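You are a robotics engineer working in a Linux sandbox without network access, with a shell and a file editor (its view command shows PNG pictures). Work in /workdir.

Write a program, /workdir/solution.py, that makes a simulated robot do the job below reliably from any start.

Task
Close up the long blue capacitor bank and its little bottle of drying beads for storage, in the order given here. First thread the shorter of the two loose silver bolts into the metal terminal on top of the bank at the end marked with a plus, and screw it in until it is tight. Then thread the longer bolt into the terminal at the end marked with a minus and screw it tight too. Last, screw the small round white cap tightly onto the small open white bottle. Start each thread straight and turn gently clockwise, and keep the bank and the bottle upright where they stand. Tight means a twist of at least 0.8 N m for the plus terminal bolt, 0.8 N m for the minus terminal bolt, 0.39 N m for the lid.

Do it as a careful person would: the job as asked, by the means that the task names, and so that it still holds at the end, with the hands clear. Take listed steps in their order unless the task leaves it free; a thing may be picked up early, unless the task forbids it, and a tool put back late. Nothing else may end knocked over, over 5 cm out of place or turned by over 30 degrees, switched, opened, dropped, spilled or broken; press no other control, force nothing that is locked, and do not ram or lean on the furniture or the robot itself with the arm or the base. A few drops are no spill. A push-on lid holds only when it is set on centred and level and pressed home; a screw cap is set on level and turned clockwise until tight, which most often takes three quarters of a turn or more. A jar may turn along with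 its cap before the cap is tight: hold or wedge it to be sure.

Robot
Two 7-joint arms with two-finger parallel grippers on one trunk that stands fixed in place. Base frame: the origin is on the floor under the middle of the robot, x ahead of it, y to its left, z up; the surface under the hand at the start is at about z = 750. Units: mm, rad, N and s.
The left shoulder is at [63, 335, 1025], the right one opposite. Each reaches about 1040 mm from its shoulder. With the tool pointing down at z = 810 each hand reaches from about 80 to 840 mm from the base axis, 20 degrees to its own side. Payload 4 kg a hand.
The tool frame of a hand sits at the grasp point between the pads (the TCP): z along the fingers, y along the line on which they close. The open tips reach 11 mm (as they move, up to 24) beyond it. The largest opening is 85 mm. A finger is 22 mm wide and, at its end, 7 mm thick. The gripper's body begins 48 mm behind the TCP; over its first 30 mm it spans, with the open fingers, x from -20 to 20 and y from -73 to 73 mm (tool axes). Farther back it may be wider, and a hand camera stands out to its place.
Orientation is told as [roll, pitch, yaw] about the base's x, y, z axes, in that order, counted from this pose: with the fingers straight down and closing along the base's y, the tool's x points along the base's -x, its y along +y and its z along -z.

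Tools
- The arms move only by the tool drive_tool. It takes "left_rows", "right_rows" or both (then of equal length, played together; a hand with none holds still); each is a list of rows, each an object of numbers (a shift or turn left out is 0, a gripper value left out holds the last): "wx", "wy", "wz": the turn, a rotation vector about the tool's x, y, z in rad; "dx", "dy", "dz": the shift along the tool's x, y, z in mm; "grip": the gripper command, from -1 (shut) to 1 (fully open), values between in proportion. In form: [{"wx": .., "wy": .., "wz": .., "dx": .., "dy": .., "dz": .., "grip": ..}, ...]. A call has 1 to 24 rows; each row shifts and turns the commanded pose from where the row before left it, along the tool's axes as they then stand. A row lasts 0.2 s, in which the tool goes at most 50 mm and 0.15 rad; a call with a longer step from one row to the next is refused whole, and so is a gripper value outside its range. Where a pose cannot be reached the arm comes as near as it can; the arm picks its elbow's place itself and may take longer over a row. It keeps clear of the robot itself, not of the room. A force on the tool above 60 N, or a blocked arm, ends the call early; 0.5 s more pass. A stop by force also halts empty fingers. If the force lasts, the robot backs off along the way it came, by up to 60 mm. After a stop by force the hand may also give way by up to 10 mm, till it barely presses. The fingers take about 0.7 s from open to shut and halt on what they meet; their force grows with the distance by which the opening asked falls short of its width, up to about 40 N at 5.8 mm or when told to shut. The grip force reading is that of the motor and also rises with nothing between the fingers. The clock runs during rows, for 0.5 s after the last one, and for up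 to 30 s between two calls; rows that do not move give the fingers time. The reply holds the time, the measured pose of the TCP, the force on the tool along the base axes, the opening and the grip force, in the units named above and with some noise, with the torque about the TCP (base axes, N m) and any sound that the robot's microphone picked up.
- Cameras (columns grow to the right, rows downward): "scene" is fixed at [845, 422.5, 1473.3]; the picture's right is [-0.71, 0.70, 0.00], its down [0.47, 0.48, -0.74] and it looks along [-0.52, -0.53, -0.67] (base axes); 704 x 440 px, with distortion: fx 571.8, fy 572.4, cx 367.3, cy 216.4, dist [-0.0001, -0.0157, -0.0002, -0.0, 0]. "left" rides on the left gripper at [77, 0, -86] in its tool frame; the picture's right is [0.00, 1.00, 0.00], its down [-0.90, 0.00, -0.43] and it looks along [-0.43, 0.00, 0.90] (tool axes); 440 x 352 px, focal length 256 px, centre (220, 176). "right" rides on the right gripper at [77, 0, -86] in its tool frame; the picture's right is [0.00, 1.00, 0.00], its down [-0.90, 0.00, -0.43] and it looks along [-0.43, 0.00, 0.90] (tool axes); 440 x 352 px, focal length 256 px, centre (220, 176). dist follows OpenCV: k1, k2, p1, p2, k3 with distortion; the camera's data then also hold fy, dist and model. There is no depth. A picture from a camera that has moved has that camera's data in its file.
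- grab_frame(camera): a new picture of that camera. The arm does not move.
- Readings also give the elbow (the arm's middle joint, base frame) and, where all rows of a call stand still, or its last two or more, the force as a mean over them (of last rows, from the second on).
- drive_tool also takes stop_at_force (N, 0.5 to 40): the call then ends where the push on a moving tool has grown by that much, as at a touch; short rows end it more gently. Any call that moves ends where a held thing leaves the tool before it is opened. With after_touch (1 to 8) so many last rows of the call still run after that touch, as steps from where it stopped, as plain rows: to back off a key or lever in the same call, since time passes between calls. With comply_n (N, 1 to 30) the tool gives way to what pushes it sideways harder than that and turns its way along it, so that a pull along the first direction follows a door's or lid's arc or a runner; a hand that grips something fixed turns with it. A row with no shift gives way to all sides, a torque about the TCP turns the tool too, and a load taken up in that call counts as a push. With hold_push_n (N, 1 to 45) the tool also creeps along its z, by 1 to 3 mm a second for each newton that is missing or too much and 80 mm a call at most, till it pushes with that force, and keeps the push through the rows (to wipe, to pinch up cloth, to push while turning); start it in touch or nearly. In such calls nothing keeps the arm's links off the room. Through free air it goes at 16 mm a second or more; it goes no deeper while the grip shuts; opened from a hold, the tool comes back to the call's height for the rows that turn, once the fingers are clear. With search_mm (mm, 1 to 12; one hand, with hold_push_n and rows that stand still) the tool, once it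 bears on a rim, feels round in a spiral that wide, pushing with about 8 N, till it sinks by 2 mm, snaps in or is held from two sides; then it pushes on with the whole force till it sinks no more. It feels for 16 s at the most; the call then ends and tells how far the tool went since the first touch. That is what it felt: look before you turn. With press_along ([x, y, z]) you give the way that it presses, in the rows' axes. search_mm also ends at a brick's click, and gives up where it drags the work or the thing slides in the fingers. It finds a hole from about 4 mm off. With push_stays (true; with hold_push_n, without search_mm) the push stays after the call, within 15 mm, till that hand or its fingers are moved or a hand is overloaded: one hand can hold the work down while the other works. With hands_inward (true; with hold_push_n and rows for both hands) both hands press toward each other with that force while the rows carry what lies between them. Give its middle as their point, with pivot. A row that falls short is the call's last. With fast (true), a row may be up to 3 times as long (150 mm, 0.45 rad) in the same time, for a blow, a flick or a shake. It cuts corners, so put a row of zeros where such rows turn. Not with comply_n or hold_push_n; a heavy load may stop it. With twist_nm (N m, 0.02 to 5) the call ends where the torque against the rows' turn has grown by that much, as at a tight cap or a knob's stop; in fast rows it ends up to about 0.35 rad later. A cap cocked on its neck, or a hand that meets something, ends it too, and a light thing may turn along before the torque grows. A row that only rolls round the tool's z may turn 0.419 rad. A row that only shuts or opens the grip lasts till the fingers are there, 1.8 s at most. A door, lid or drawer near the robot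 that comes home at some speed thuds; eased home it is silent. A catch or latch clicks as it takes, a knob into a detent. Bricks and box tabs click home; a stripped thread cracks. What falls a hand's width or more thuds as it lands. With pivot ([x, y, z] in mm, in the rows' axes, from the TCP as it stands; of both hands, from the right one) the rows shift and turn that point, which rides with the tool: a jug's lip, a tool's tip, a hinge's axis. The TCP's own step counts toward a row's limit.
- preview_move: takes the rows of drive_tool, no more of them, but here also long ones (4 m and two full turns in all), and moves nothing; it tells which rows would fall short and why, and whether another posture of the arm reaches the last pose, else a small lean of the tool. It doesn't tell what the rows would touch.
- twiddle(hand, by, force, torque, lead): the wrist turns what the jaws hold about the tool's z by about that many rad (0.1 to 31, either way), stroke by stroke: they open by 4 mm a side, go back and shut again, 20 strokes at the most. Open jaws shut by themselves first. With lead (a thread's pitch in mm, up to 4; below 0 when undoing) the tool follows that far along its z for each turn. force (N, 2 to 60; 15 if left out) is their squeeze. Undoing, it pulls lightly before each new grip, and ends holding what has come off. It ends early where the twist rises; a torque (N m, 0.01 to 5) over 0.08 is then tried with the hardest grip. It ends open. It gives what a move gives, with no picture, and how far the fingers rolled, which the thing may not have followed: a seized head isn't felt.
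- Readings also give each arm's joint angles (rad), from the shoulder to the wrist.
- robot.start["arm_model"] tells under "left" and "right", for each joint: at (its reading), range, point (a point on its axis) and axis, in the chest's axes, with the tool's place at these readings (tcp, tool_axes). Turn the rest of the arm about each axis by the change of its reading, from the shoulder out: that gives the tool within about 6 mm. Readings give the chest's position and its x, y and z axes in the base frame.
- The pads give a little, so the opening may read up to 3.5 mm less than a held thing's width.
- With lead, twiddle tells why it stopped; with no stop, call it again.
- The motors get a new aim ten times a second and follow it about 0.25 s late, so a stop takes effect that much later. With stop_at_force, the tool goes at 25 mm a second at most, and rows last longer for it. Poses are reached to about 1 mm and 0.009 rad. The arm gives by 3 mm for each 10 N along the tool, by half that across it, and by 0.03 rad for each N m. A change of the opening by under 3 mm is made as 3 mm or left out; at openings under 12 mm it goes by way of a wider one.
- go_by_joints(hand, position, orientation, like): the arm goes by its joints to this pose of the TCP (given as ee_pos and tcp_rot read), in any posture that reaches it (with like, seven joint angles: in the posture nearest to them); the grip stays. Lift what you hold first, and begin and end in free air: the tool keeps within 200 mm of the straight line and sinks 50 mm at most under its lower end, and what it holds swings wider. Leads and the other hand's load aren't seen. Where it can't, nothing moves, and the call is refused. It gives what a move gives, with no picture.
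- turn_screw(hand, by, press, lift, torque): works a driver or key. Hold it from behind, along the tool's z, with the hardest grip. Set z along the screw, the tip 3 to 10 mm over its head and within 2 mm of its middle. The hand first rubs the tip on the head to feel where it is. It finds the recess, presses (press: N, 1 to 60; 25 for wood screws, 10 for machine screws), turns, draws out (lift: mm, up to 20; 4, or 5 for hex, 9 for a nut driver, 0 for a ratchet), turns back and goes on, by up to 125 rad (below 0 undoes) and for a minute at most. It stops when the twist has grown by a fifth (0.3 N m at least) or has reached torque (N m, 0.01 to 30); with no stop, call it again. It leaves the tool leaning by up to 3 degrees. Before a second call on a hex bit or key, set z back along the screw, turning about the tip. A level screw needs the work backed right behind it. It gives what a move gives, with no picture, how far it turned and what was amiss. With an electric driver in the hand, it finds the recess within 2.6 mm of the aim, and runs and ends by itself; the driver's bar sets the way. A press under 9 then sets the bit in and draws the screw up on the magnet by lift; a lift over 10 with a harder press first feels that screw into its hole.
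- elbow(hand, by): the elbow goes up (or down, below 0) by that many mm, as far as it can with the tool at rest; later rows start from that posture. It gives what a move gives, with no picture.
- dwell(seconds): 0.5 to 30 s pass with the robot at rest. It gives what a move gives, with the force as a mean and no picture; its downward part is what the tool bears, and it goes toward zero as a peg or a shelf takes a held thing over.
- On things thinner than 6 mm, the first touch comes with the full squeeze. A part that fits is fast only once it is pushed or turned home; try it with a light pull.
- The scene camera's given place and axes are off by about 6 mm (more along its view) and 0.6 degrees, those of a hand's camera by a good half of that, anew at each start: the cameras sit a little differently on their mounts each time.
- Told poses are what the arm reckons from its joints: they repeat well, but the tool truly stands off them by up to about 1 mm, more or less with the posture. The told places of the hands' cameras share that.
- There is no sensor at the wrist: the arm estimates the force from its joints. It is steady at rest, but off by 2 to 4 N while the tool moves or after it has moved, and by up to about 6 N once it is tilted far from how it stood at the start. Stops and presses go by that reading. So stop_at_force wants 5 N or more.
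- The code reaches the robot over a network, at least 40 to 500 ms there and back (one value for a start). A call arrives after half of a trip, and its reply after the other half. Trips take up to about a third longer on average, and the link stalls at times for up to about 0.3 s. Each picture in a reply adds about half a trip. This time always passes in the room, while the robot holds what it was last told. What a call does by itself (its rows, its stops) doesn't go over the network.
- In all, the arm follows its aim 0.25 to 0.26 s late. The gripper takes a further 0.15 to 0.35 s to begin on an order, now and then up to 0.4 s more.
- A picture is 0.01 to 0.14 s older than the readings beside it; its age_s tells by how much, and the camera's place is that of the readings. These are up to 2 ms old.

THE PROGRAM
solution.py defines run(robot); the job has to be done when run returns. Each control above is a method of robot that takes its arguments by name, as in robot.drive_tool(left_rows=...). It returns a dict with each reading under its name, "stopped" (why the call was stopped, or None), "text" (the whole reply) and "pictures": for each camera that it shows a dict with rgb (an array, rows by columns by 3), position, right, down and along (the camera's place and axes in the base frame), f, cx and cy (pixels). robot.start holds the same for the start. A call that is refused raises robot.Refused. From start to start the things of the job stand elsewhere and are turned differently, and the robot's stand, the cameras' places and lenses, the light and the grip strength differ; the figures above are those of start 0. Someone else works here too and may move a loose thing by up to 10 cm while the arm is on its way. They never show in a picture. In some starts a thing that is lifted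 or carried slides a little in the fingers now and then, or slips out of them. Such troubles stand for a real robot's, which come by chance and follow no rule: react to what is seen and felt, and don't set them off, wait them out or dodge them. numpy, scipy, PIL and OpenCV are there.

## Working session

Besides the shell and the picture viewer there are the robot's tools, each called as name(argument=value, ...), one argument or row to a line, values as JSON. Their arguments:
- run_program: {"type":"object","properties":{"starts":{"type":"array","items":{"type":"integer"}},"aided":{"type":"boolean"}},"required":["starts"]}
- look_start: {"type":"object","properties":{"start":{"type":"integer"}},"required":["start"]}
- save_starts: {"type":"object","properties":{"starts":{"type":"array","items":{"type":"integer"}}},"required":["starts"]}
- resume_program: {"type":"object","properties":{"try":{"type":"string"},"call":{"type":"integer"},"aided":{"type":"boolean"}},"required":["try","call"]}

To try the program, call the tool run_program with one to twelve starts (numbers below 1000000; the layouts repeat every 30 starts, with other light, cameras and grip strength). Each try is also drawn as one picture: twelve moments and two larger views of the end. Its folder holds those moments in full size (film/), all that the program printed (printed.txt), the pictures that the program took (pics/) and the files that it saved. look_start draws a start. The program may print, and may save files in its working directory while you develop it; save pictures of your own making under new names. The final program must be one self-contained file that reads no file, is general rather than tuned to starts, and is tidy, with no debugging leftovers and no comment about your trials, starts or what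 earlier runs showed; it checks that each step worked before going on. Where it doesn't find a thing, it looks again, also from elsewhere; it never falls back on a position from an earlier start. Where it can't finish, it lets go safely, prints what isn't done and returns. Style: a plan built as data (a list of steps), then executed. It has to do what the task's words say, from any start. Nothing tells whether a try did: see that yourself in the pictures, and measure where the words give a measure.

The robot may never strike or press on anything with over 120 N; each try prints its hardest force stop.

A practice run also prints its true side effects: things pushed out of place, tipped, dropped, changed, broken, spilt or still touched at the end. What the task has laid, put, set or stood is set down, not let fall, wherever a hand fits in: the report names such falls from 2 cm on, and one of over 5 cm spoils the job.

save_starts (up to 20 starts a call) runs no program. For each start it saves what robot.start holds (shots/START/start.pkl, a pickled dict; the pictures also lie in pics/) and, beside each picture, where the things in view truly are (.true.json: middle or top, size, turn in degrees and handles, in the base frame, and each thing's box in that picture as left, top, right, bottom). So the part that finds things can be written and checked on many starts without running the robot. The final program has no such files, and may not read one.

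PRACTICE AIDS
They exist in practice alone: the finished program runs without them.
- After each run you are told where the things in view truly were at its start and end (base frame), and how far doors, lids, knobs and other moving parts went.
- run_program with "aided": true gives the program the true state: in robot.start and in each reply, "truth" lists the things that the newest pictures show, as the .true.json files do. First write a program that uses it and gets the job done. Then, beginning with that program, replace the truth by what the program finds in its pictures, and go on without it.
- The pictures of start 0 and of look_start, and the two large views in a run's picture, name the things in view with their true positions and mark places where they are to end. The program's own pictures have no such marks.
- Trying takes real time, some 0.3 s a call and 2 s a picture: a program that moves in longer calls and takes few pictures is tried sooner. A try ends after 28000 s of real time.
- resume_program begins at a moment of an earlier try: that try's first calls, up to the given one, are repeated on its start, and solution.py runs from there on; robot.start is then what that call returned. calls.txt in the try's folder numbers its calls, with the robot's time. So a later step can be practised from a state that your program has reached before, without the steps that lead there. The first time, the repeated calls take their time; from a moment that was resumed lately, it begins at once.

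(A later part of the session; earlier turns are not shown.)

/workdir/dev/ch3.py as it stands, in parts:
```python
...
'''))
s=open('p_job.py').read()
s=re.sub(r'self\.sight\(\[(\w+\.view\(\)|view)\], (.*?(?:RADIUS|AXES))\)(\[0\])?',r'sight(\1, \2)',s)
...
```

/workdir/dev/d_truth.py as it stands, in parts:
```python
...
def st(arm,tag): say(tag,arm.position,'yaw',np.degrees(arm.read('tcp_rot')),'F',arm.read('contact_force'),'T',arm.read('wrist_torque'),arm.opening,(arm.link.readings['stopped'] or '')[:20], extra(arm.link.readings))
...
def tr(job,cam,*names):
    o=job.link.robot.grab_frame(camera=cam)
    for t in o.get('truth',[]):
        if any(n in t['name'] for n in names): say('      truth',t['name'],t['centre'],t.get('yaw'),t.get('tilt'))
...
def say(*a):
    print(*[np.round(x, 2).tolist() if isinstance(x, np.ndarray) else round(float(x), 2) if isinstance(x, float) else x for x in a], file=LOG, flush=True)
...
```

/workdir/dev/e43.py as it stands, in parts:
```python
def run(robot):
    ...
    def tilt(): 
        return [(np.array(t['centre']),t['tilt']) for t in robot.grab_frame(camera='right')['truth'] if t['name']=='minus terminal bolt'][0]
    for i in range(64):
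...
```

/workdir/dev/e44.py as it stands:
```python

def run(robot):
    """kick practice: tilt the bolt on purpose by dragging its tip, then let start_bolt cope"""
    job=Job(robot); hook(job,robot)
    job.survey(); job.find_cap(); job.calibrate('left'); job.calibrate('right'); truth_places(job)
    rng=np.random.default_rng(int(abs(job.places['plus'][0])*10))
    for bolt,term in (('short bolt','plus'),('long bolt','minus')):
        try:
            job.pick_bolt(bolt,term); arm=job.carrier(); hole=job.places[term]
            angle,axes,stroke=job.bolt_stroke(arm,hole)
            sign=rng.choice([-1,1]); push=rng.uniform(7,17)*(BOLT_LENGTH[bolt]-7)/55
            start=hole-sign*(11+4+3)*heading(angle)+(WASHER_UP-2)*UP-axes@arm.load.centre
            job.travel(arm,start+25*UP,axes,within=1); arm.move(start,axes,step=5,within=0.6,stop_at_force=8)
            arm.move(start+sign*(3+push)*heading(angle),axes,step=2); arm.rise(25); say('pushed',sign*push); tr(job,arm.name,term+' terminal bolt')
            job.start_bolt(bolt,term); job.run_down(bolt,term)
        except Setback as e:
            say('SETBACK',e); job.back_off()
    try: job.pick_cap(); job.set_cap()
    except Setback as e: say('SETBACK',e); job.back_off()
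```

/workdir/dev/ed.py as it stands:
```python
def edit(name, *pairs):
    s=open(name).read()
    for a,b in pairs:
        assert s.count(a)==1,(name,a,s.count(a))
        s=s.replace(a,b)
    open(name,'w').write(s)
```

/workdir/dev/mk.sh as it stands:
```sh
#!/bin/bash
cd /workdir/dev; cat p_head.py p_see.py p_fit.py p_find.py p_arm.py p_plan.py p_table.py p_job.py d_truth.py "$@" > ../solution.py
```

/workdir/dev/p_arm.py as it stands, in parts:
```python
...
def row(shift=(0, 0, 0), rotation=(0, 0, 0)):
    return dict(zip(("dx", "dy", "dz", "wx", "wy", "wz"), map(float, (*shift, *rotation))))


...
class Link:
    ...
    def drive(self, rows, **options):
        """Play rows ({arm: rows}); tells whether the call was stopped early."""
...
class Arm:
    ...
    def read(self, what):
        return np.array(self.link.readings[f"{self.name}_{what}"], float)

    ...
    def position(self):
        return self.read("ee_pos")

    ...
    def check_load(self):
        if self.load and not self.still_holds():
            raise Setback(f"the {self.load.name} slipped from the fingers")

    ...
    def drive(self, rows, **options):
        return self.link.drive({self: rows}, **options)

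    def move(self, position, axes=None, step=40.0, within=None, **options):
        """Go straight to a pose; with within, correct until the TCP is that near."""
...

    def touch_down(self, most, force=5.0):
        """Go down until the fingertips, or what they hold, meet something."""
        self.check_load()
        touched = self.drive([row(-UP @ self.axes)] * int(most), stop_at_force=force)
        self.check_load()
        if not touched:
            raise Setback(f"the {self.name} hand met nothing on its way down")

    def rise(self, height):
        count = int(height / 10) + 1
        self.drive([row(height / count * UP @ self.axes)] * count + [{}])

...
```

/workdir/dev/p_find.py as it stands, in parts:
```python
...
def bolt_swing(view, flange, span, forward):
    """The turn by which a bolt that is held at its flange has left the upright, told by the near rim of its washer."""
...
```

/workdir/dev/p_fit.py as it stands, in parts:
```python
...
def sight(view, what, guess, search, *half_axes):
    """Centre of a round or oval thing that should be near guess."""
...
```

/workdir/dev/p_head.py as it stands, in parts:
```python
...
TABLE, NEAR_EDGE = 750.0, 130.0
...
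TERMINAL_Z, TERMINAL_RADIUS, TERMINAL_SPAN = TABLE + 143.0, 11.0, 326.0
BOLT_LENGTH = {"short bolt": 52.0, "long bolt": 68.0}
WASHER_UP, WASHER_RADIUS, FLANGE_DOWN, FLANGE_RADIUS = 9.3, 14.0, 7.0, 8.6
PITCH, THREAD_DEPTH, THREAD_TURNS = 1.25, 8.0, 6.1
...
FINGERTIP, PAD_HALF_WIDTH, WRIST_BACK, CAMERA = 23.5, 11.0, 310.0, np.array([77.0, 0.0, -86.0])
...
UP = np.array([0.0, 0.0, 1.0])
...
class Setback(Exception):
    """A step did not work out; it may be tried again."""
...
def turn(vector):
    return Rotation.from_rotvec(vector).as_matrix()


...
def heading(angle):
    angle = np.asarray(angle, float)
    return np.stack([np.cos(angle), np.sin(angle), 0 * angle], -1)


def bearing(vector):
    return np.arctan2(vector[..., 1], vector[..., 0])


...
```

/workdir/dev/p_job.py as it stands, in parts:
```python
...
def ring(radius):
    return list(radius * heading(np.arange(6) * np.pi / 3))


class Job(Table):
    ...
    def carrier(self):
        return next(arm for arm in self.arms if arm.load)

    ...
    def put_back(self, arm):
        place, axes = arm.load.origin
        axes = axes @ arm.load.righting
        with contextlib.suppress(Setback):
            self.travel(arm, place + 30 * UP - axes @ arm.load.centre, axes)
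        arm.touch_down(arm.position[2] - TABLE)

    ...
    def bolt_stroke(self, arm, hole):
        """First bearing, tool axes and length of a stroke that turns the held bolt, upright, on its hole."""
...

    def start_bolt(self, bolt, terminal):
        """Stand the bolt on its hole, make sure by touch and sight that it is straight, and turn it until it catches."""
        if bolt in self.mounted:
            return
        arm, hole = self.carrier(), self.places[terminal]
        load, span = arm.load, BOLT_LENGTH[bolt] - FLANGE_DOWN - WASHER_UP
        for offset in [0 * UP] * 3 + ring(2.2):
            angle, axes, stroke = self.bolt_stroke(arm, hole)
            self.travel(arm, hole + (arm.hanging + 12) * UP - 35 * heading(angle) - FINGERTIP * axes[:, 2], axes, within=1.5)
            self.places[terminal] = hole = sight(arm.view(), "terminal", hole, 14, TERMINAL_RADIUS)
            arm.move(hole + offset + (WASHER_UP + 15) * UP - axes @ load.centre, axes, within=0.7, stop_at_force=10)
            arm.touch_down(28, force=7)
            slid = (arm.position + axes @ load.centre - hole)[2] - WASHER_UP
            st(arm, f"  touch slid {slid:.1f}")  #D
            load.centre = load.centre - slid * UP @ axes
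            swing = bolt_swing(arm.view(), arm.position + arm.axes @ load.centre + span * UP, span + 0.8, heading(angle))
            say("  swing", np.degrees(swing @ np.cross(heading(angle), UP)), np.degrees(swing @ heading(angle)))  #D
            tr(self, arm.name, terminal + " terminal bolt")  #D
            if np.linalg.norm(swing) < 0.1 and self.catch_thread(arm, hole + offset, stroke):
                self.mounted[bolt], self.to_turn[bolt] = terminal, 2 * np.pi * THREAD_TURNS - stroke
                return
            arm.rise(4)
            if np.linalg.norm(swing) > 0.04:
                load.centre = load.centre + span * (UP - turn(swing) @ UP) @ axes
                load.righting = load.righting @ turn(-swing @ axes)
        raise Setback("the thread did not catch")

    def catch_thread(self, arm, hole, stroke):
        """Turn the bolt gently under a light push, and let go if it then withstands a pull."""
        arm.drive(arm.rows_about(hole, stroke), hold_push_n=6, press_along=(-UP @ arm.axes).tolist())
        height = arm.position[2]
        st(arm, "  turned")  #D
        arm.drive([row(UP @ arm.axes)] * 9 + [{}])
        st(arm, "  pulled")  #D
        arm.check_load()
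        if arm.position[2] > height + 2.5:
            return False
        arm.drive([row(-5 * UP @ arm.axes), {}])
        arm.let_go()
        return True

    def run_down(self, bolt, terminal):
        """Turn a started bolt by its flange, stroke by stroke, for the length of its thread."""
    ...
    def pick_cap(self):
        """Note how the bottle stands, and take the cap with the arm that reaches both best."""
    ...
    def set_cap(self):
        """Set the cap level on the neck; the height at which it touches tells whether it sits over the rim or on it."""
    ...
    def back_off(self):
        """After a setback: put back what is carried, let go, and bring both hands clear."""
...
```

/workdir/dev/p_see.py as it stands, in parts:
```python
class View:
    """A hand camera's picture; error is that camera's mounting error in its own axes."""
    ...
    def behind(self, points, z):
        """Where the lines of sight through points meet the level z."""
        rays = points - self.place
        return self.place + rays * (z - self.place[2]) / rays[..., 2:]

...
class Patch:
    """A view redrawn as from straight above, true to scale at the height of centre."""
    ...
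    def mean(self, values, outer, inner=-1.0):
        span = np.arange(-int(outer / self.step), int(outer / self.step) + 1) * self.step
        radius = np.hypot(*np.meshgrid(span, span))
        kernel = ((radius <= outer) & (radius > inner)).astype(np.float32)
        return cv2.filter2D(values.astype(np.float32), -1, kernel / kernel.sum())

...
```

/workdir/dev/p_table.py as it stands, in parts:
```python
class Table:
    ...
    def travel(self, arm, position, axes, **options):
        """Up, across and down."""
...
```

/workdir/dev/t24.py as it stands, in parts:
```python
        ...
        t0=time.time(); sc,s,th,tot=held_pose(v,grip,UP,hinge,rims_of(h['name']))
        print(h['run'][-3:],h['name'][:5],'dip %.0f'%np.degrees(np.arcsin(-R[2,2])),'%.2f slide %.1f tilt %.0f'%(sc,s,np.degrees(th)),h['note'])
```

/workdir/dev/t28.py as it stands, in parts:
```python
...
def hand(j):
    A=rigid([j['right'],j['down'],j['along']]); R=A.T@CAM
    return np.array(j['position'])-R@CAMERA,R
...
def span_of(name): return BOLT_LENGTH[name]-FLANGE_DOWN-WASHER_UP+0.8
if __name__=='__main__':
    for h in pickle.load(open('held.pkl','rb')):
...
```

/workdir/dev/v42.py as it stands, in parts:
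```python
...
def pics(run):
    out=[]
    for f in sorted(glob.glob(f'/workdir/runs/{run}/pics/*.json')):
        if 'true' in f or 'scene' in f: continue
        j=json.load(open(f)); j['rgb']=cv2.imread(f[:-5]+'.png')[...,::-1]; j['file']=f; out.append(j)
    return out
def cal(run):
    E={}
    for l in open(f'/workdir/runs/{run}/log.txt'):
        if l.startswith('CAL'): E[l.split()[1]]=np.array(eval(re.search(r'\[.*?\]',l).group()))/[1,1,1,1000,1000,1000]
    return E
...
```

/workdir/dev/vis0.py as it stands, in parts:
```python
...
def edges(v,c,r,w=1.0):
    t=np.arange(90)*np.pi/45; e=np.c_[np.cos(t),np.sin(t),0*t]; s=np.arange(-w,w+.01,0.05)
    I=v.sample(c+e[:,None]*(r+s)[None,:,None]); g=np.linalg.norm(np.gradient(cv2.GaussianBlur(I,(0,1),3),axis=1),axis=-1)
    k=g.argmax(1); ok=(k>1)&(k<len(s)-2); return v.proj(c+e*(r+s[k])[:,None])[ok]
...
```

View /tmp/a.png

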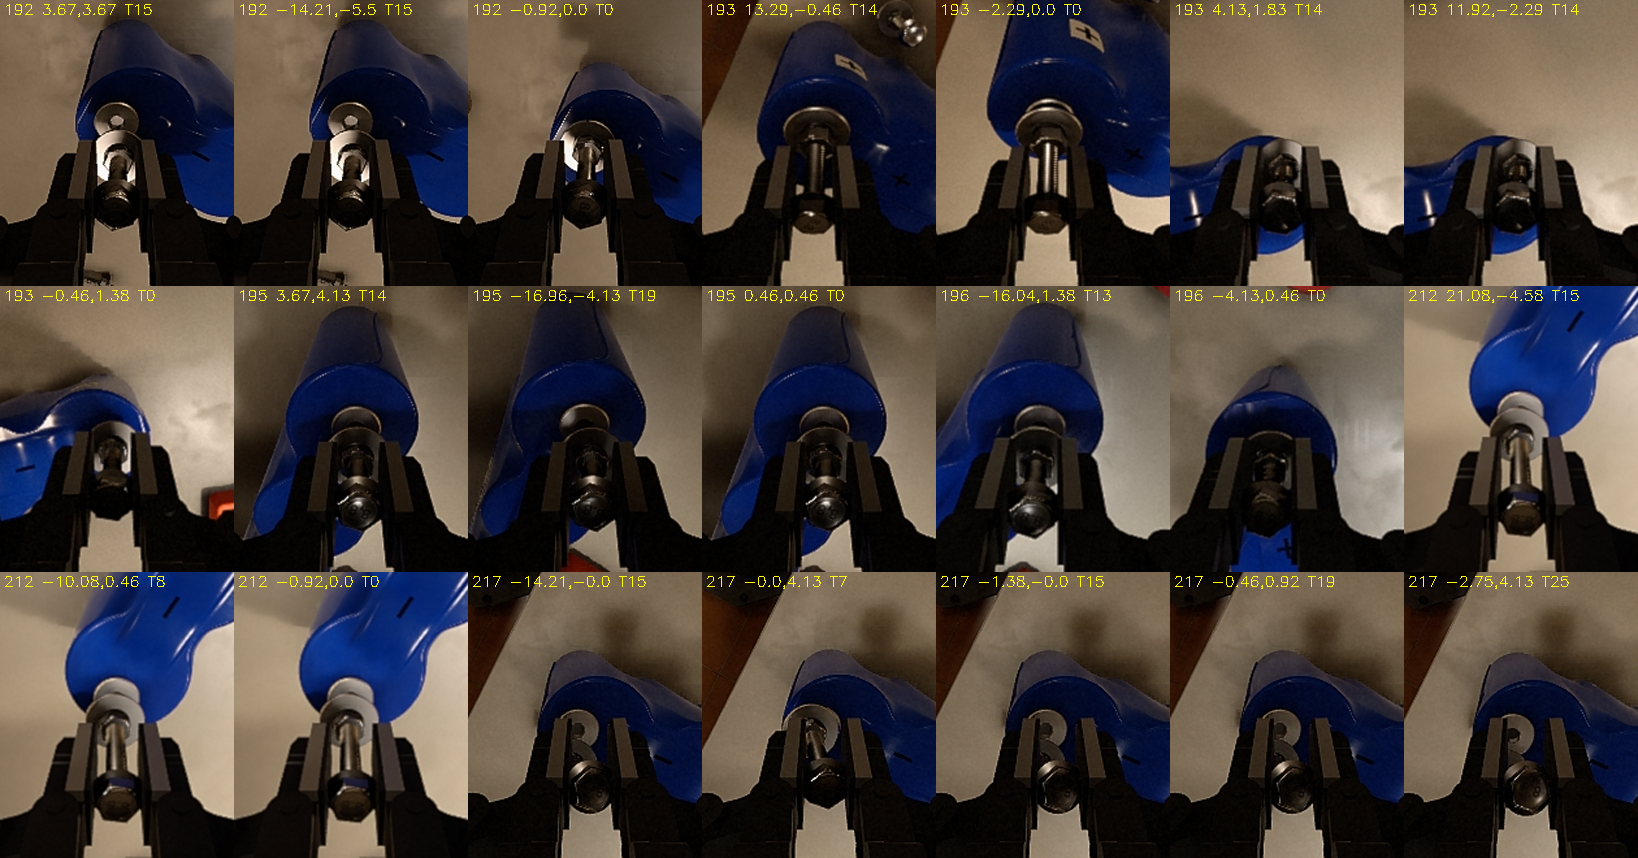

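```bash
cd /workdir/runs; grep -n "573.6, 117.4" 046_start212/trace.txt | cut -c1-20; n=$(grep -n "573.6, 117.4" 046_start212/trace.txt | head -1 | cut -d: -f1); sed -n "$((n-2)),$((n+12))p" 046_start212/trace.txt | cut -c1-200; grep -E "pick " 046_start212/log.txt; sed -n 1,200p ../dev/p_plan.py | sed -n 48,125p
```

```text
61:166.7 drive l 24 
160.5 drive l 2 [573.1, 117.3, 953.0] [0, 34, -143] [0.6, 0.6, -0.2, 1.6, 0.8, 1.1, -1.8] el [256, 209, 1377] F [0.0, 0.5, -2.4] 16.7  
161.6 drive l 2 [573.8, 117.2, 952.7] [0, 34, -143] [0.6, 0.6, -0.2, 1.6, 0.8, 1.1, -1.8] el [257, 209, 1376] F [-0.8, 0.0, -0.9] 16.7  
166.7 drive l 24 [573.6, 117.4, 936.6] [0, 34, -143] [0.6, 0.6, -0.2, 1.6, 0.9, 1.0, -1.9] el [265, 207, 1371] F [-0.9, 0.4, -1.0] 16.7 stopped in row 22 (left hand): the force on the tool changed by 
168.2 drive l 2 [574.3, 116.9, 940.7] [0, 34, -143] [0.6, 0.6, -0.2, 1.6, 0.9, 1.0, -1.9] el [263, 207, 1372] F [-0.4, 0.0, -3.3] 16.7  
169.2 drive l 2 [574.0, 117.3, 973.6] [0, 34, -143] [0.6, 0.6, -0.2, 1.5, 0.8, 1.1, -1.8] el [252, 217, 1382] F [-0.2, 0.2, -3.2] 16.7  
170.7 drive l 4 [542.9, 89.5, 972.5] [-5, 13, -144] [0.4, 0.6, -0.4, 1.3, 0.5, 1.3, -1.5] el [290, 241, 1366] F [0.2, 0.8, -0.2] 16.7  
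173.6 drive l 3 [574.3, 117.2, 951.8] [-5, 13, -144] [0.3, 0.7, -0.3, 1.3, 0.5, 1.3, -1.4] el [307, 249, 1356] F [-0.9, -0.5, -1.1] 16.7  
174.7 drive l 2 [573.3, 116.4, 951.4] [-5, 14, -144] [0.3, 0.7, -0.3, 1.3, 0.5, 1.3, -1.4] el [306, 249, 1356] F [-0.9, 0.5, -0.7] 16.7  
180.1 drive l 24 [574.3, 115.7, 930.6] [-5, 13, -144] [0.3, 0.7, -0.3, 1.3, 0.5, 1.2, -1.4] el [313, 245, 1350] F [-0.4, 1.2, 4.1] 16.7  
181.6 drive l 4 [576.5, 116.8, 929.7] [-4, 14, -144] [0.3, 0.7, -0.4, 1.3, 0.5, 1.2, -1.4] el [315, 249, 1350] F [0.1, 2.0, 9.3] 16.7  
182.8 drive l 3 [574.7, 116.4, 967.4] [-4, 13, -144] [0.3, 0.7, -0.4, 1.3, 0.5, 1.3, -1.4] el [304, 253, 1359] F [-0.1, -0.2, -1.3] 16.7  
183.8 drive l 2 [577.3, 116.9, 973.3] [-4, 13, -144] [0.3, 0.7, -0.4, 1.2, 0.5, 1.3, -1.4] el [303, 253, 1359] F [-1.0, 0.2, -1.6] 16.7  
187.1 drive l 13 [429.5, -128.0, 972.2] [-5, 13, 127] [0.5, 0.7, -0.8, 1.3, 0.7, 1.1, -0.5] el [295, 209, 1352] F [-0.5, -0.3, -1.3] 16.7  
188.7 drive l 5 [430.5, -127.2, 823.6] [-5, 13, 127] [0.6, 0.9, -0.6, 1.5, 0.8, 0.8, -0.6] el [330, 168, 1305] F [-0.4, -0.9, -0.4] 16.7  
194.2 drive l 24 [431.3, -127.7, 798.8] [-5, 13, 127] [0.6, 0.9, -0.6, 1.6, 0.9, 0.7, -0.7] el [334, 158, 1293] F [-1.4, -0.5, -1.1] 16.7  
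  pick short bolt left 1.04 angle -51.28 dip 55.62 24.0
  pick long bolt right 0.97 angle 44.64 dip 90.0 24.0
  pick cap left 1.07 angle -43.75 dip 90.0 10.0
    return (np.linalg.norm(offsets, axis=-1) - balls[..., :, None, 3] - others[..., None, :, 3]).min((-1, -2))


def reach_down(arm, posts, place, rise, depth, dip, opening):
    """The roomiest way to bring the pads, to a depth, round a point that is rise above place, with place in sight."""
    aside = np.radians(np.arange(-150, 151, 10))
    axes = pointing(arm.facing(place) + aside, dip)
    offsets = rise * UP + (depth - FINGERTIP) * axes[..., 2]
    room = clearance(hand_balls(place + offsets, axes, opening), posts, table=False)
    sight_line = place + np.linspace(0, 1, 9)[:, None] * (offsets + axes @ CAMERA + (depth + 15) * UP)[:, None]
    in_sight = clearance(np.pad(sight_line, [(0, 0), (0, 0), (0, 1)]), posts, table=False)
    merits = ramp(room, 0, 15) * ramp(in_sight, 4, 14) * (1 - 0.05 * abs(aside)) * (1 + 0.1 * ramp(room, 15, 40))
    merits *= arm.ease(place + offsets, axes) * arm.ease(at_height(place, TABLE + 230), axes)
    best = merits.argmax()
    return Reach(merits[best], arm, offsets[best], axes[best], dip, depth)


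def leans(arms, point):
    """Merit, arm and lean of each way to turn something from above with the fingertips at point."""
    return [(lean.favour * arm.ease(*tips_at(point, arm.facing(point) + np.array([0, lean.stroke / 2]), lean.dip)).min(), arm, lean)
            for arm in arms for lean in LEANS]


def gateway(turner, point, angle, height, obstacles):
    """Merit and place of the better spot beside the holding hand by which the upper one comes and goes."""
    found = []
    for side in (QUARTER, -QUARTER):
        place = at_height(point + 130 * heading(angle + side), height)
        path = np.pad(np.linspace(turner.berth[0], place, 12), [(0, 0), (0, 1)])
        gap = gap_between(np.vstack(path[:, None] + HAND_COLUMN), obstacles)
        found.append((ramp(gap, 0, 30) * turner.ease(place, pointing(0.0)) * (1 - apart(place, turner.berth[0]) / 1e4), place))
    return max(found, key=by_score)


def side_holds(holder, posts, point, hold):
    """Merit, bearing and first posture of each way to hold from the side, with balls for its arm and hand."""
    angles = np.repeat(np.arange(60) * np.pi / 30, 12)
    scatter = np.random.default_rng(0).uniform(-1, 1, (len(angles), 7)) * [0.6, 0.3, 1.2, 0.2, 2.5, 1.5, 2.5]
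    poses = [side_pose(point, angles, hold, BACK_OFF, SWING_HEIGHT - hold.low), side_pose(point, angles, hold, BACK_OFF),
             side_pose(point, angles, hold), side_pose(point, angles - hold.swing, hold)]
    joints, reached = holder.follow(poses, scatter)
    links = np.stack([holder.link_balls(posture) for posture in joints], 1)
    hands = np.stack([hand_balls(*pose, hold.opening) for pose in poses], 1)
    resting = 4 if hold.low > BANK_TOP else 0
    merits = np.clip([reached, clearance(hands[..., resting:, :], posts, table=False).min(1) / 8,
                      clearance(links, posts).min(1) / 50, holder.slack(joints) / 0.4,
                      ramp(holder.frames(joints[2])[2][:, 3, 2], TABLE + 150, TABLE + 450)], 0, 1).prod(0)
    best = (np.argsort(-merits.reshape(60, -1), 1)[:, :3] + 12 * np.arange(60)[:, None]).ravel()
    return [(merits[i], angles[i], joints[0][i], links[i, 2:], hands[i, 2]) for i in best if merits[i] > 0.01]


def top_holds(turner, posts, point, dip):
    """Merit of reaching point from above at each of 60 bearings, with balls for the arm and the hand."""
    bearings = np.arange(60) * np.pi / 30
    pose = tips_at(np.tile(point, (60, 1)), bearings, dip)
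    (joints,), reached = turner.follow([pose], np.zeros((60, 7)))
    hands, links = hand_balls(*pose, 40.0), turner.link_balls(joints)
    room = clearance(hands[:, 4 if point[2] > BANK_TOP else 0:], posts, table=False)
    reached = reached * turner.ease(at_height(point, max(point[2], TABLE + 160)), pose[1])
    return reached * ramp(abs(wrap(bearings - turner.facing(point))), 3.0, 2.0) * ramp(room, 0, 8), links, hands


def stances(arms, posts, point, hold, turnings, liking=np.ones_like):
    """Ways for one hand to hold from the side while the other turns from above at point, best first."""
    found = []
    for holder, turner in (arms, arms[::-1]):
        above = {dip: top_holds(turner, posts, point, dip) for dip in {turning.dip for turning in turnings}}
        for merit, angle, joints, links, hand in side_holds(holder, posts, point, hold):
            passage, spot = gateway(turner, point, angle, hold.passing, np.vstack([*links, hand, [*(point + 45 * UP), 20]]))
            for turning in turnings:
                ease, upper_links, upper_hand = above[turning.dip]
                swept = np.rint((angle + turning.first - np.linspace(0, turning.stroke, 9)) * 30 / np.pi).astype(int) % 60
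                upper = np.r_[upper_links[swept[4]], upper_hand[swept[4]]]
                between = min(gap_between(links, upper).min(), gap_between(hand, upper_links[swept[4]]))
                total = merit * passage * turning.favour * ease[swept].min() * ramp(between, 0, 70) * liking(angle)
                found.append(Stance(total, holder, turner, hold, angle, joints, turning, spot))
    return sorted((stance for stance in found if stance.merit > 0.002), key=lambda stance: -stance.merit)
```

```bash
cd /workdir/dev; cat > v46.py <<'E'
from t28 import *
def cases(run):
    P=pics(run); N={int(j['file'].split('/')[-1][:3]):j for j in P}
    C=[l.split() for l in open(f'/workdir/runs/{run}/calls.txt') if l[0].isdigit()]
    L=open(f'/workdir/runs/{run}/log.txt').read().split('\n'); TR=open(f'/workdir/runs/{run}/trace.txt').read().split('\n')
    out=[]
    for i,l in enumerate(L):
        if l.startswith('  swing'):
            pos=re.search(r'\[.*?\]',L[i-1]).group(); t=[float(x.split()[0]) for x in TR if pos in x and 'stopped' in x][0]
            n=[int(c[0]) for c in C if float(c[1])>=t and c[3]=='grab_frame'][0]; m=max(k for k in N if k<n)
            out.append((N[m],N[n],L[i-1],l,L[i+1]))
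    return out
if __name__=='__main__':
    ims=[]
    for s in (192,195,212,217):
        for air,j,a,b,c in cases(f'046_start{s}')[:4]:
            tilt=c.split()[-1]
            for p in (air,j):
                im=cv2.resize(np.ascontiguousarray(p['rgb'][90:310,145:295]),None,fx=1.4,fy=1.4,interpolation=cv2.INTER_CUBIC)
                cv2.putText(im,f'{s} {b.split()[1]},{b.split()[2]} T{tilt}' if p is j else 'air',(3,14),0,0.5,(255,255,0),1); ims.append(im)
    while len(ims)%8: ims.append(0*ims[0])
    cv2.imwrite('/tmp/a.png',np.vstack([np.hstack(ims[i:i+8]) for i in range(0,len(ims),8)])[...,::-1])
E
python v46.py
```

```text
Traceback (most recent call last):
  File "/workdir/dev/v46.py", line 16, in <module>
    for air,j,a,b,c in cases(f'046_start{s}')[:4]:
                       ~~~~~^^^^^^^^^^^^^^^^^
  File "/workdir/dev/v46.py", line 11, in cases
    out.append((N[m],N[n],L[i-1],l,L[i+1]))
                     ~^^^
KeyError: 117
```

View /tmp/a.png

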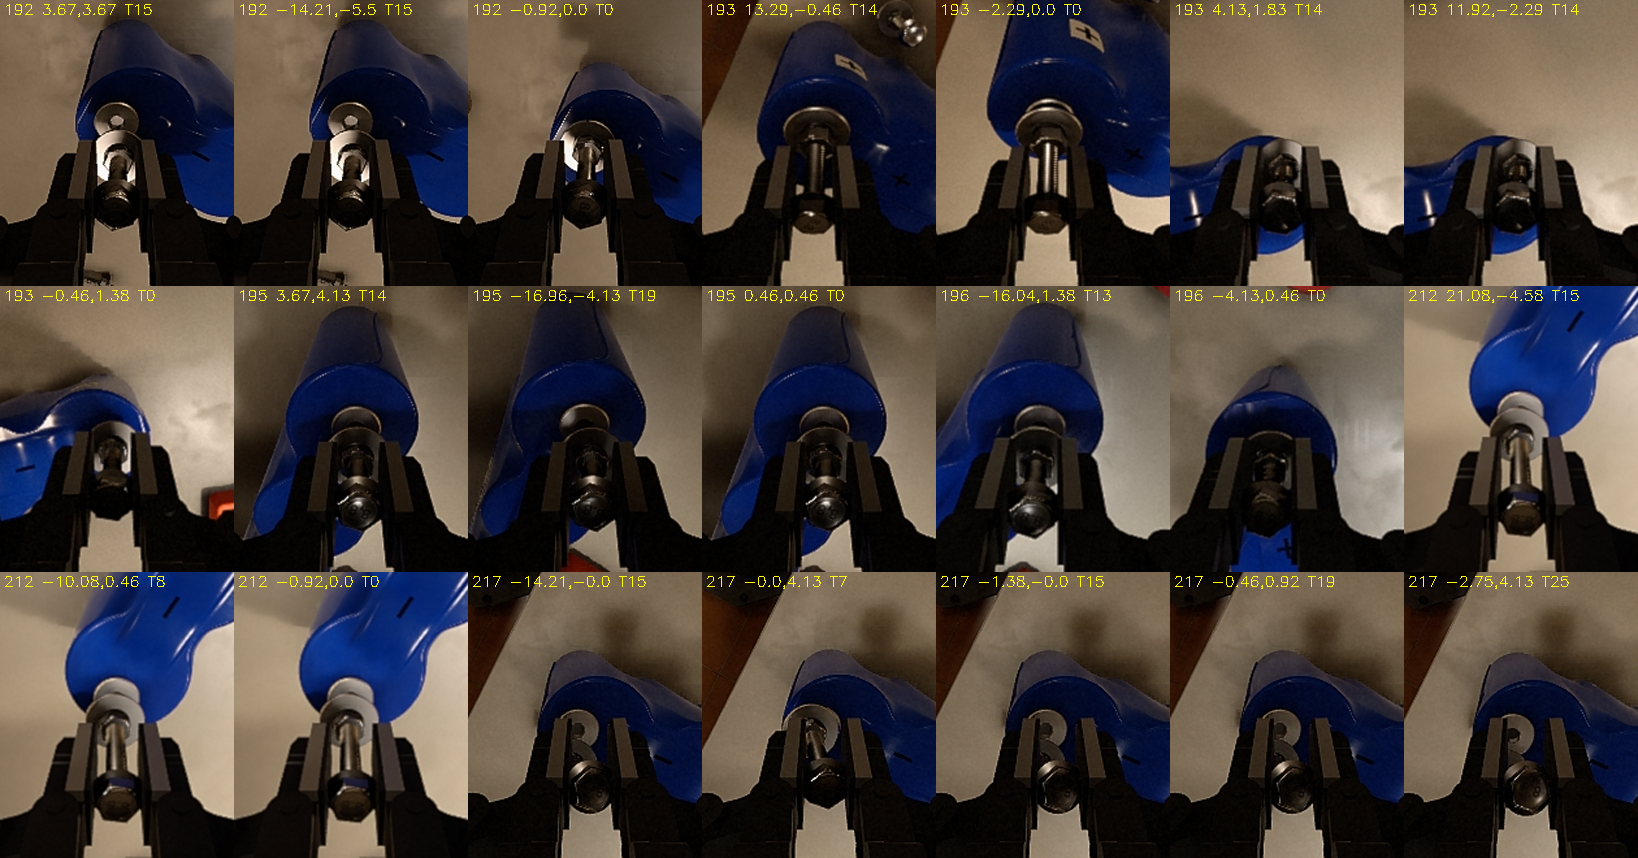

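```bash
cd /workdir/dev; ls ../runs/046_start192/pics/*left.json | xargs -n1 basename | tr '\n' ' '; grep grab ../runs/046_start192/calls.txt | awk '{printf "%s ",$1}'; cat ../runs/046_start192/pics/128_left.json | cut -c1-400
```

```text
000_left.json 006_left.json 009_left.json 011_left.json 014_left.json 016_left.json 037_left.json 040_left.json 042_left.json 045_left.json 047_left.json 049_left.json 095_left.json 097_left.json 102_left.json 104_left.json 119_left.json 124_left.json 128_left.json 129_left.json 137_left.json 143_left.json 144_left.json 149_left.json 154_left.json 155_left.json 170_left.json 179_left.json 188_left.json 197_left.json 203_left.json 209_left.json 215_left.json 222_left.json 229_left.json 235_left.json 243_left.json 249_left.json 253_left.json 256_left.json 258_left.json 263_left.json 266_left.json 275_left.json 364_left.json 4 6 8 10 12 17 19 21 23 25 29 31 33 35 37 39 43 45 47 49 51 53 55 57 60 62 76 78 82 84 97 101 104 105 112 117 118 123 127 128 141 149 157 165 170 175 181 187 193 199 206 212 215 218 220 225 227 236 321 {"position": [477.0, 185.4, 1034.3], "right": [0.8723, -0.4888, -0.0037], "down": [-0.4398, -0.788, 0.4308], "along": [-0.2135, -0.3742, -0.9024], "f": 256.3, "cx": 220.0, "cy": 176.0, "age_s": 0.022}
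```

```bash
cd /workdir/dev; python - <<'E'
from ed import edit
edit('v46.py',("N={int(j['file'].split('/')[-1][:3]):j for j in P}\n    C=[l.split() for l in open(f'/workdir/runs/{run}/calls.txt') if l[0].isdigit()]",
"C=[l.split() for l in open(f'/workdir/runs/{run}/calls.txt') if l[0].isdigit()]\n    P=[j for j in P if '/000_' not in j['file']]; G=[int(c[0]) for c in C if c[3]=='grab_frame']; assert len(G)==len(P),(len(G),len(P)); N=dict(zip(G,P))"))
E
python v46.py
```

```text
(no output)
```

View /tmp/a.png

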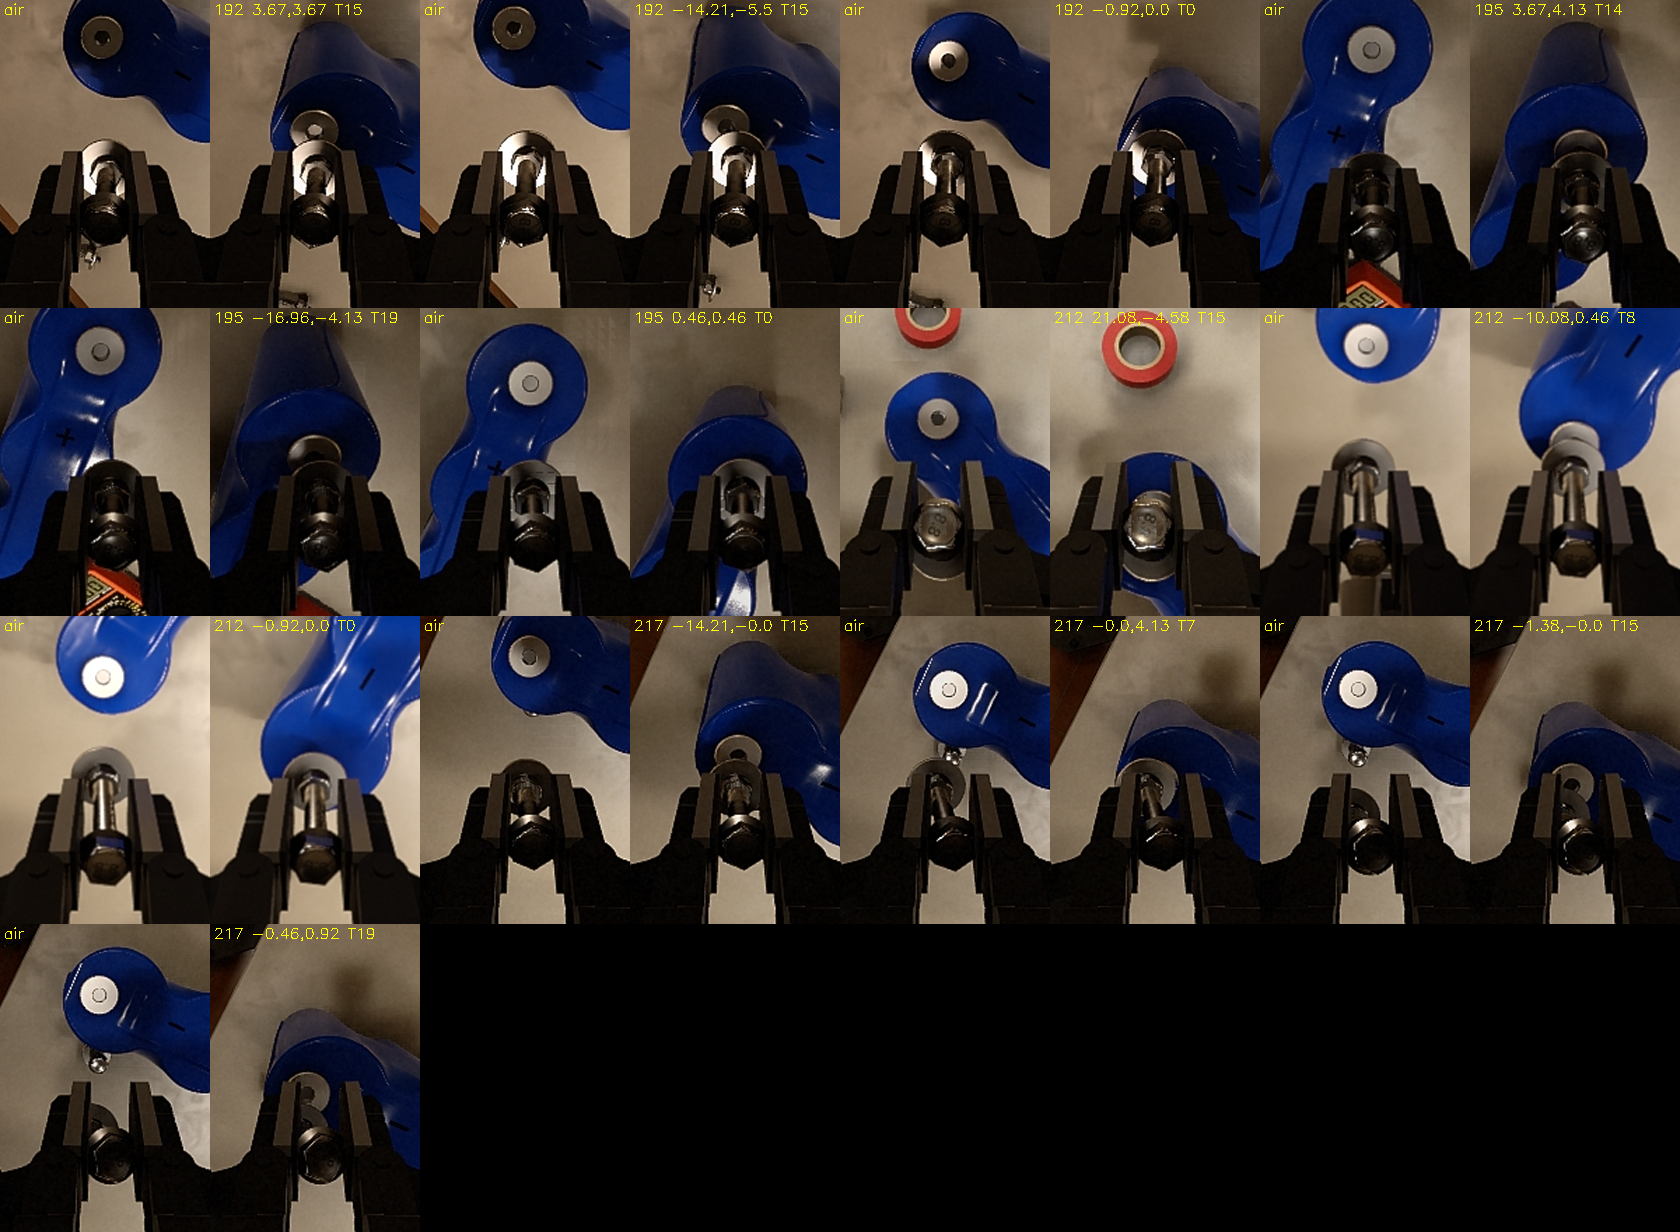

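```bash
cd /workdir/dev; cat > t31.py <<'E'
from v46 import *
def swing2(looks, span, forward, arcs):
    ahead, aside = np.mgrid[-60:61, -25:26].reshape(2, -1, 1) * 0.008
    swings, matches = ahead * np.cross(forward, UP) + aside * forward, []
    rim = (WASHER_RADIUS * heading(bearing(forward) + arcs) - span * UP) @ np.swapaxes(turn(swings), 1, 2)
    for view, flange in looks:
        washer=flange-span*UP
        patch = Patch(view, washer, 60, 0.4)
        flat = (view.behind(flange + rim, washer[2]) - patch.points[0, 0]) / patch.step
        cells = np.rint(flat).astype(int).clip(0, len(patch.points) - 1)
        normal = 1j * np.gradient(flat[..., 0] + 1j * flat[..., 1], axis=1)
        matches.append((patch.edges[cells[..., 1], cells[..., 0]] * (abs(normal) / normal) ** 2).real)
    m=np.min(matches,0).mean(1)*(np.ptp(arcs)/3)**.5
    k=(m - 0.1 * np.linalg.norm(swings, axis=1)).argmax()
    return '%5.1f %5.1f (%.2f)'%(np.degrees(ahead[k,0]),np.degrees(aside[k,0]),m[k])
for s in (192,193,195,196,212,217):
    run=f'046_start{s}'; E=cal(run); last=None
    for air,j,a,b,c in cases(run):
        name='short bolt' if 'plus' in c else 'long bolt'
        if name==last: continue
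        last=name; slid=float(a.split()[2]); looks=[]
        for p in (air,j):
            t,R=hand(p); looks.append((View(p,E['left' if 'left' in p['file'][-12:] else 'right']),t-0.5*R[:,2]-slid*UP))
        f=heading(bearing(np.cross(R[:,1],-UP))); fr=np.linspace(-1.5,1.5,31); full=np.linspace(-3.1,3.1,63)
        print(s,name[:2],'dip %.0f'%np.degrees(np.arcsin(-R[2,2])),'slid',slid,'T',c.split()[-1],'| air',swing2(looks[:1],span_of(name),f,fr),'| both',swing2(looks,span_of(name),f,fr),'| full',swing2(looks,span_of(name),f,full))
E
python t31.py
```

```text
192 lo dip 90 slid -5.9 T 15 | air -15.1  -2.3 (0.42) | both -15.6  -1.8 (0.21) | full -26.1  -0.5 (0.15)
193 sh dip 90 slid -0.8 T 14 | air  10.1   0.0 (0.64) | both   9.6   0.5 (0.47) | full  14.2   0.0 (0.25)
193 lo dip 55 slid -1.1 T 14 | air  12.8   0.9 (0.53) | both   5.0   2.8 (0.34) | full  13.3   0.9 (0.28)
195 sh dip 90 slid 2.4 T 14 | air -15.1   0.9 (0.42) | both -22.9   9.6 (0.24) | full -15.1   8.3 (0.18)
196 sh dip 90 slid -0.2 T 13 | air -15.6   1.4 (0.54) | both -16.0   1.4 (0.35) | full -16.0   1.4 (0.18)
212 sh dip 55 slid -1.1 T 15 | air  -9.6   0.0 (0.26) | both -14.2   5.5 (0.21) | full -15.1  -1.8 (0.36)
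212 lo dip 90 slid -0.3 T 8 | air  -9.2   1.8 (0.82) | both  -8.7   1.8 (0.43) | full  -9.2   1.8 (0.34)
217 lo dip 90 slid -6.2 T 15 | air -13.8   1.4 (0.56) | both -14.2   1.4 (0.27) | full -12.8   2.8 (0.18)
```

```bash
cd /workdir/dev; python - <<'E'
from ed import edit
edit('p_arm.py',("touched = self.drive([row(-UP @ self.axes)] * int(most), stop_at_force=force)",
"touched = self.drive([row(-max(most / 24, 1.0) * UP @ self.axes)] * min(int(most), 24), stop_at_force=force)"))
s=open('p_job.py').read()
a=s.index("    def start_bolt"); b=s.index("    def catch_thread")
s=s[:a]+'''    def start_bolt(self, bolt, terminal):
        """Stand the bolt on its hole, make sure by touch and sight that it is straight, and turn it until it catches."""
        if bolt in self.mounted:
            return
        arm, hole = self.carrier(), self.places[terminal]
        load, span = arm.load, BOLT_LENGTH[bolt] - FLANGE_DOWN - WASHER_UP

        def swing_in(view):
            flange = arm.position + arm.axes @ (load.centre + span * load.righting @ UP @ np.eye(3))
            return bolt_swing(view, flange, span + 0.8, heading(arm.angle))
'''+s[b:]
E
grep -n "righting" p_*.py
```

```text
p_job.py:46:        axes = axes @ arm.load.righting
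p_job.py:86:                axes = pointing(angles, self.lean.dip) @ arm.load.righting
p_job.py:115:                load.righting = load.righting @ turn(-swing @ axes)
p_plan.py:4:    """A thing in the fingers: its centre is told in the tool's axes, and righting turns these so that it hangs upright."""
p_plan.py:11:    righting: np.ndarray
```

```bash
cd /workdir/dev; python - <<'E'
from ed import edit
s=open('p_job.py').read()
a=s.index("    def start_bolt"); b=s.index("    def catch_thread")
s=s[:a]+'''    def start_bolt(self, bolt, terminal):
        """Stand the bolt on its hole, make sure by touch and sight that it is straight, and turn it until it catches."""
        if bolt in self.mounted:
            return
        arm, hole = self.carrier(), self.places[terminal]
        load, span = arm.load, BOLT_LENGTH[bolt] - FLANGE_DOWN - WASHER_UP

        def swing_in(view):
            swing = bolt_swing(view, arm.position + arm.axes @ load.centre + span * UP, span + 0.8, heading(angle))
            say("  swing", np.degrees(swing @ np.cross(heading(angle), UP)), np.degrees(swing @ heading(angle)))  #D
            tr(self, arm.name, terminal + " terminal bolt")  #D
            return swing, np.linalg.norm(swing)

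        for attempt, offset in enumerate([0 * UP] * 6 + ring(2.2)):
            angle, axes, stroke = self.bolt_stroke(arm, hole)
            self.travel(arm, hole + (arm.hanging + 12) * UP - 35 * heading(angle) - FINGERTIP * axes[:, 2], axes, within=1.5)
            view = arm.view()
            self.places[terminal] = hole = sight(view, "terminal", hole, 14, TERMINAL_RADIUS)
            swing, tilt = swing_in(view)
            if attempt and tilt > 0.05:
                load.centre = load.centre + span * (UP - turn(swing) @ UP) @ axes
                load.righting = load.righting @ turn(-swing @ axes)
                continue
            arm.move(hole + offset + (WASHER_UP + 15) * UP - axes @ load.centre, axes, within=0.7, stop_at_force=10)
            touched = arm.feel_down(29, force=7)
            slid = (arm.position + axes @ load.centre - hole)[2] - WASHER_UP
            st(arm, f"  touch slid {slid:.1f}")  #D
            load.centre = load.centre - touched * slid * UP @ axes
            if touched and swing_in(arm.view())[1] < 0.1 and self.catch_thread(arm, hole + offset, stroke):
                self.mounted[bolt], self.to_turn[bolt] = terminal, 2 * np.pi * THREAD_TURNS - stroke
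                return
            arm.rise(4)
        raise Setback("the thread did not catch")

'''+s[b:]
open('p_job.py','w').write(s)
s=open('p_arm.py').read()
a=s.index("    def touch_down"); b=s.index("    def rise")
s=s[:a]+'''    def feel_down(self, most, force=5.0):
        """Go down until the fingertips, or what they hold, meet something; tells whether they did."""
        self.check_load()
        count = min(int(most), 24)
        touched = self.drive([row(-most / count * UP @ self.axes)] * count, stop_at_force=force)
        self.check_load()
        return touched

    def touch_down(self, most):
        if not self.feel_down(most):
            raise Setback(f"the {self.name} hand met nothing on its way down")

'''+s[b:]
open('p_arm.py','w').write(s)
edit('p_job.py',("""            self.travel(arm, place + 30 * UP - axes @ arm.load.centre, axes)
        arm.touch_down(arm.position[2] - TABLE)""","""            self.travel(arm, place + 22 * UP - axes @ arm.load.centre, axes)
        while not arm.feel_down(36) and arm.position[2] > TABLE + 30 ...
"""))
E
grep -n "def put_back" -A8 p_job.py
```

```text
44:    def put_back(self, arm):
45-        place, axes = arm.load.origin
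46-        axes = axes @ arm.load.righting
47-        with contextlib.suppress(Setback):
48-            self.travel(arm, place + 22 * UP - axes @ arm.load.centre, axes)
49-        while not arm.feel_down(36) and arm.position[2] > TABLE + 30 ...
50-
51-
52-    def bolt_leans(self, bolt, terminal):
```

```bash
cd /workdir/dev; python - <<'E'
from ed import edit
edit('p_job.py',("""        while not arm.feel_down(36) and arm.position[2] > TABLE + 30 ...

""","""        for _ in range(8):
            if arm.feel_down(36):
                return
"""))
edit('e44.py',("""            start=hole-sign*(11+4+3)*heading(angle)+(WASHER_UP-2)*UP-axes@arm.load.centre
            job.travel(arm,start+25*UP,axes,within=1); arm.move(start,axes,step=5,within=0.6,stop_at_force=8)
""","""            start=hole-sign*(11+4+3)*heading(angle)+(WASHER_UP-2)*UP-axes@arm.load.centre
            job.travel(arm,start+25*UP,axes,within=1); arm.feel_down(36); arm.rise(1.2)
"""),("arm.move(start+sign*(3+push)*heading(angle),axes,step=2)","arm.move(arm.position+sign*(3+push)*heading(angle),axes,step=2)"),
("job.start_bolt(bolt,term); job.run_down(bolt,term)","job.start_bolt(bolt,term); arm.rise(20)"),
("""    try: job.pick_cap(); job.set_cap()
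    except Setback as e: say('SETBACK',e); job.back_off()""",""))
E
grep -n "def put_back" -A9 p_job.py; ./mk.sh e44.py; python -m pyflakes ../solution.py | head
```

```text
44:    def put_back(self, arm):
45-        place, axes = arm.load.origin
46-        axes = axes @ arm.load.righting
47-        with contextlib.suppress(Setback):
48-            self.travel(arm, place + 22 * UP - axes @ arm.load.centre, axes)
49-        for _ in range(8):
50-            if arm.feel_down(36):
51-                return
52-
53-    def bolt_leans(self, bolt, terminal):
python3.13: No module named pyflakes
```

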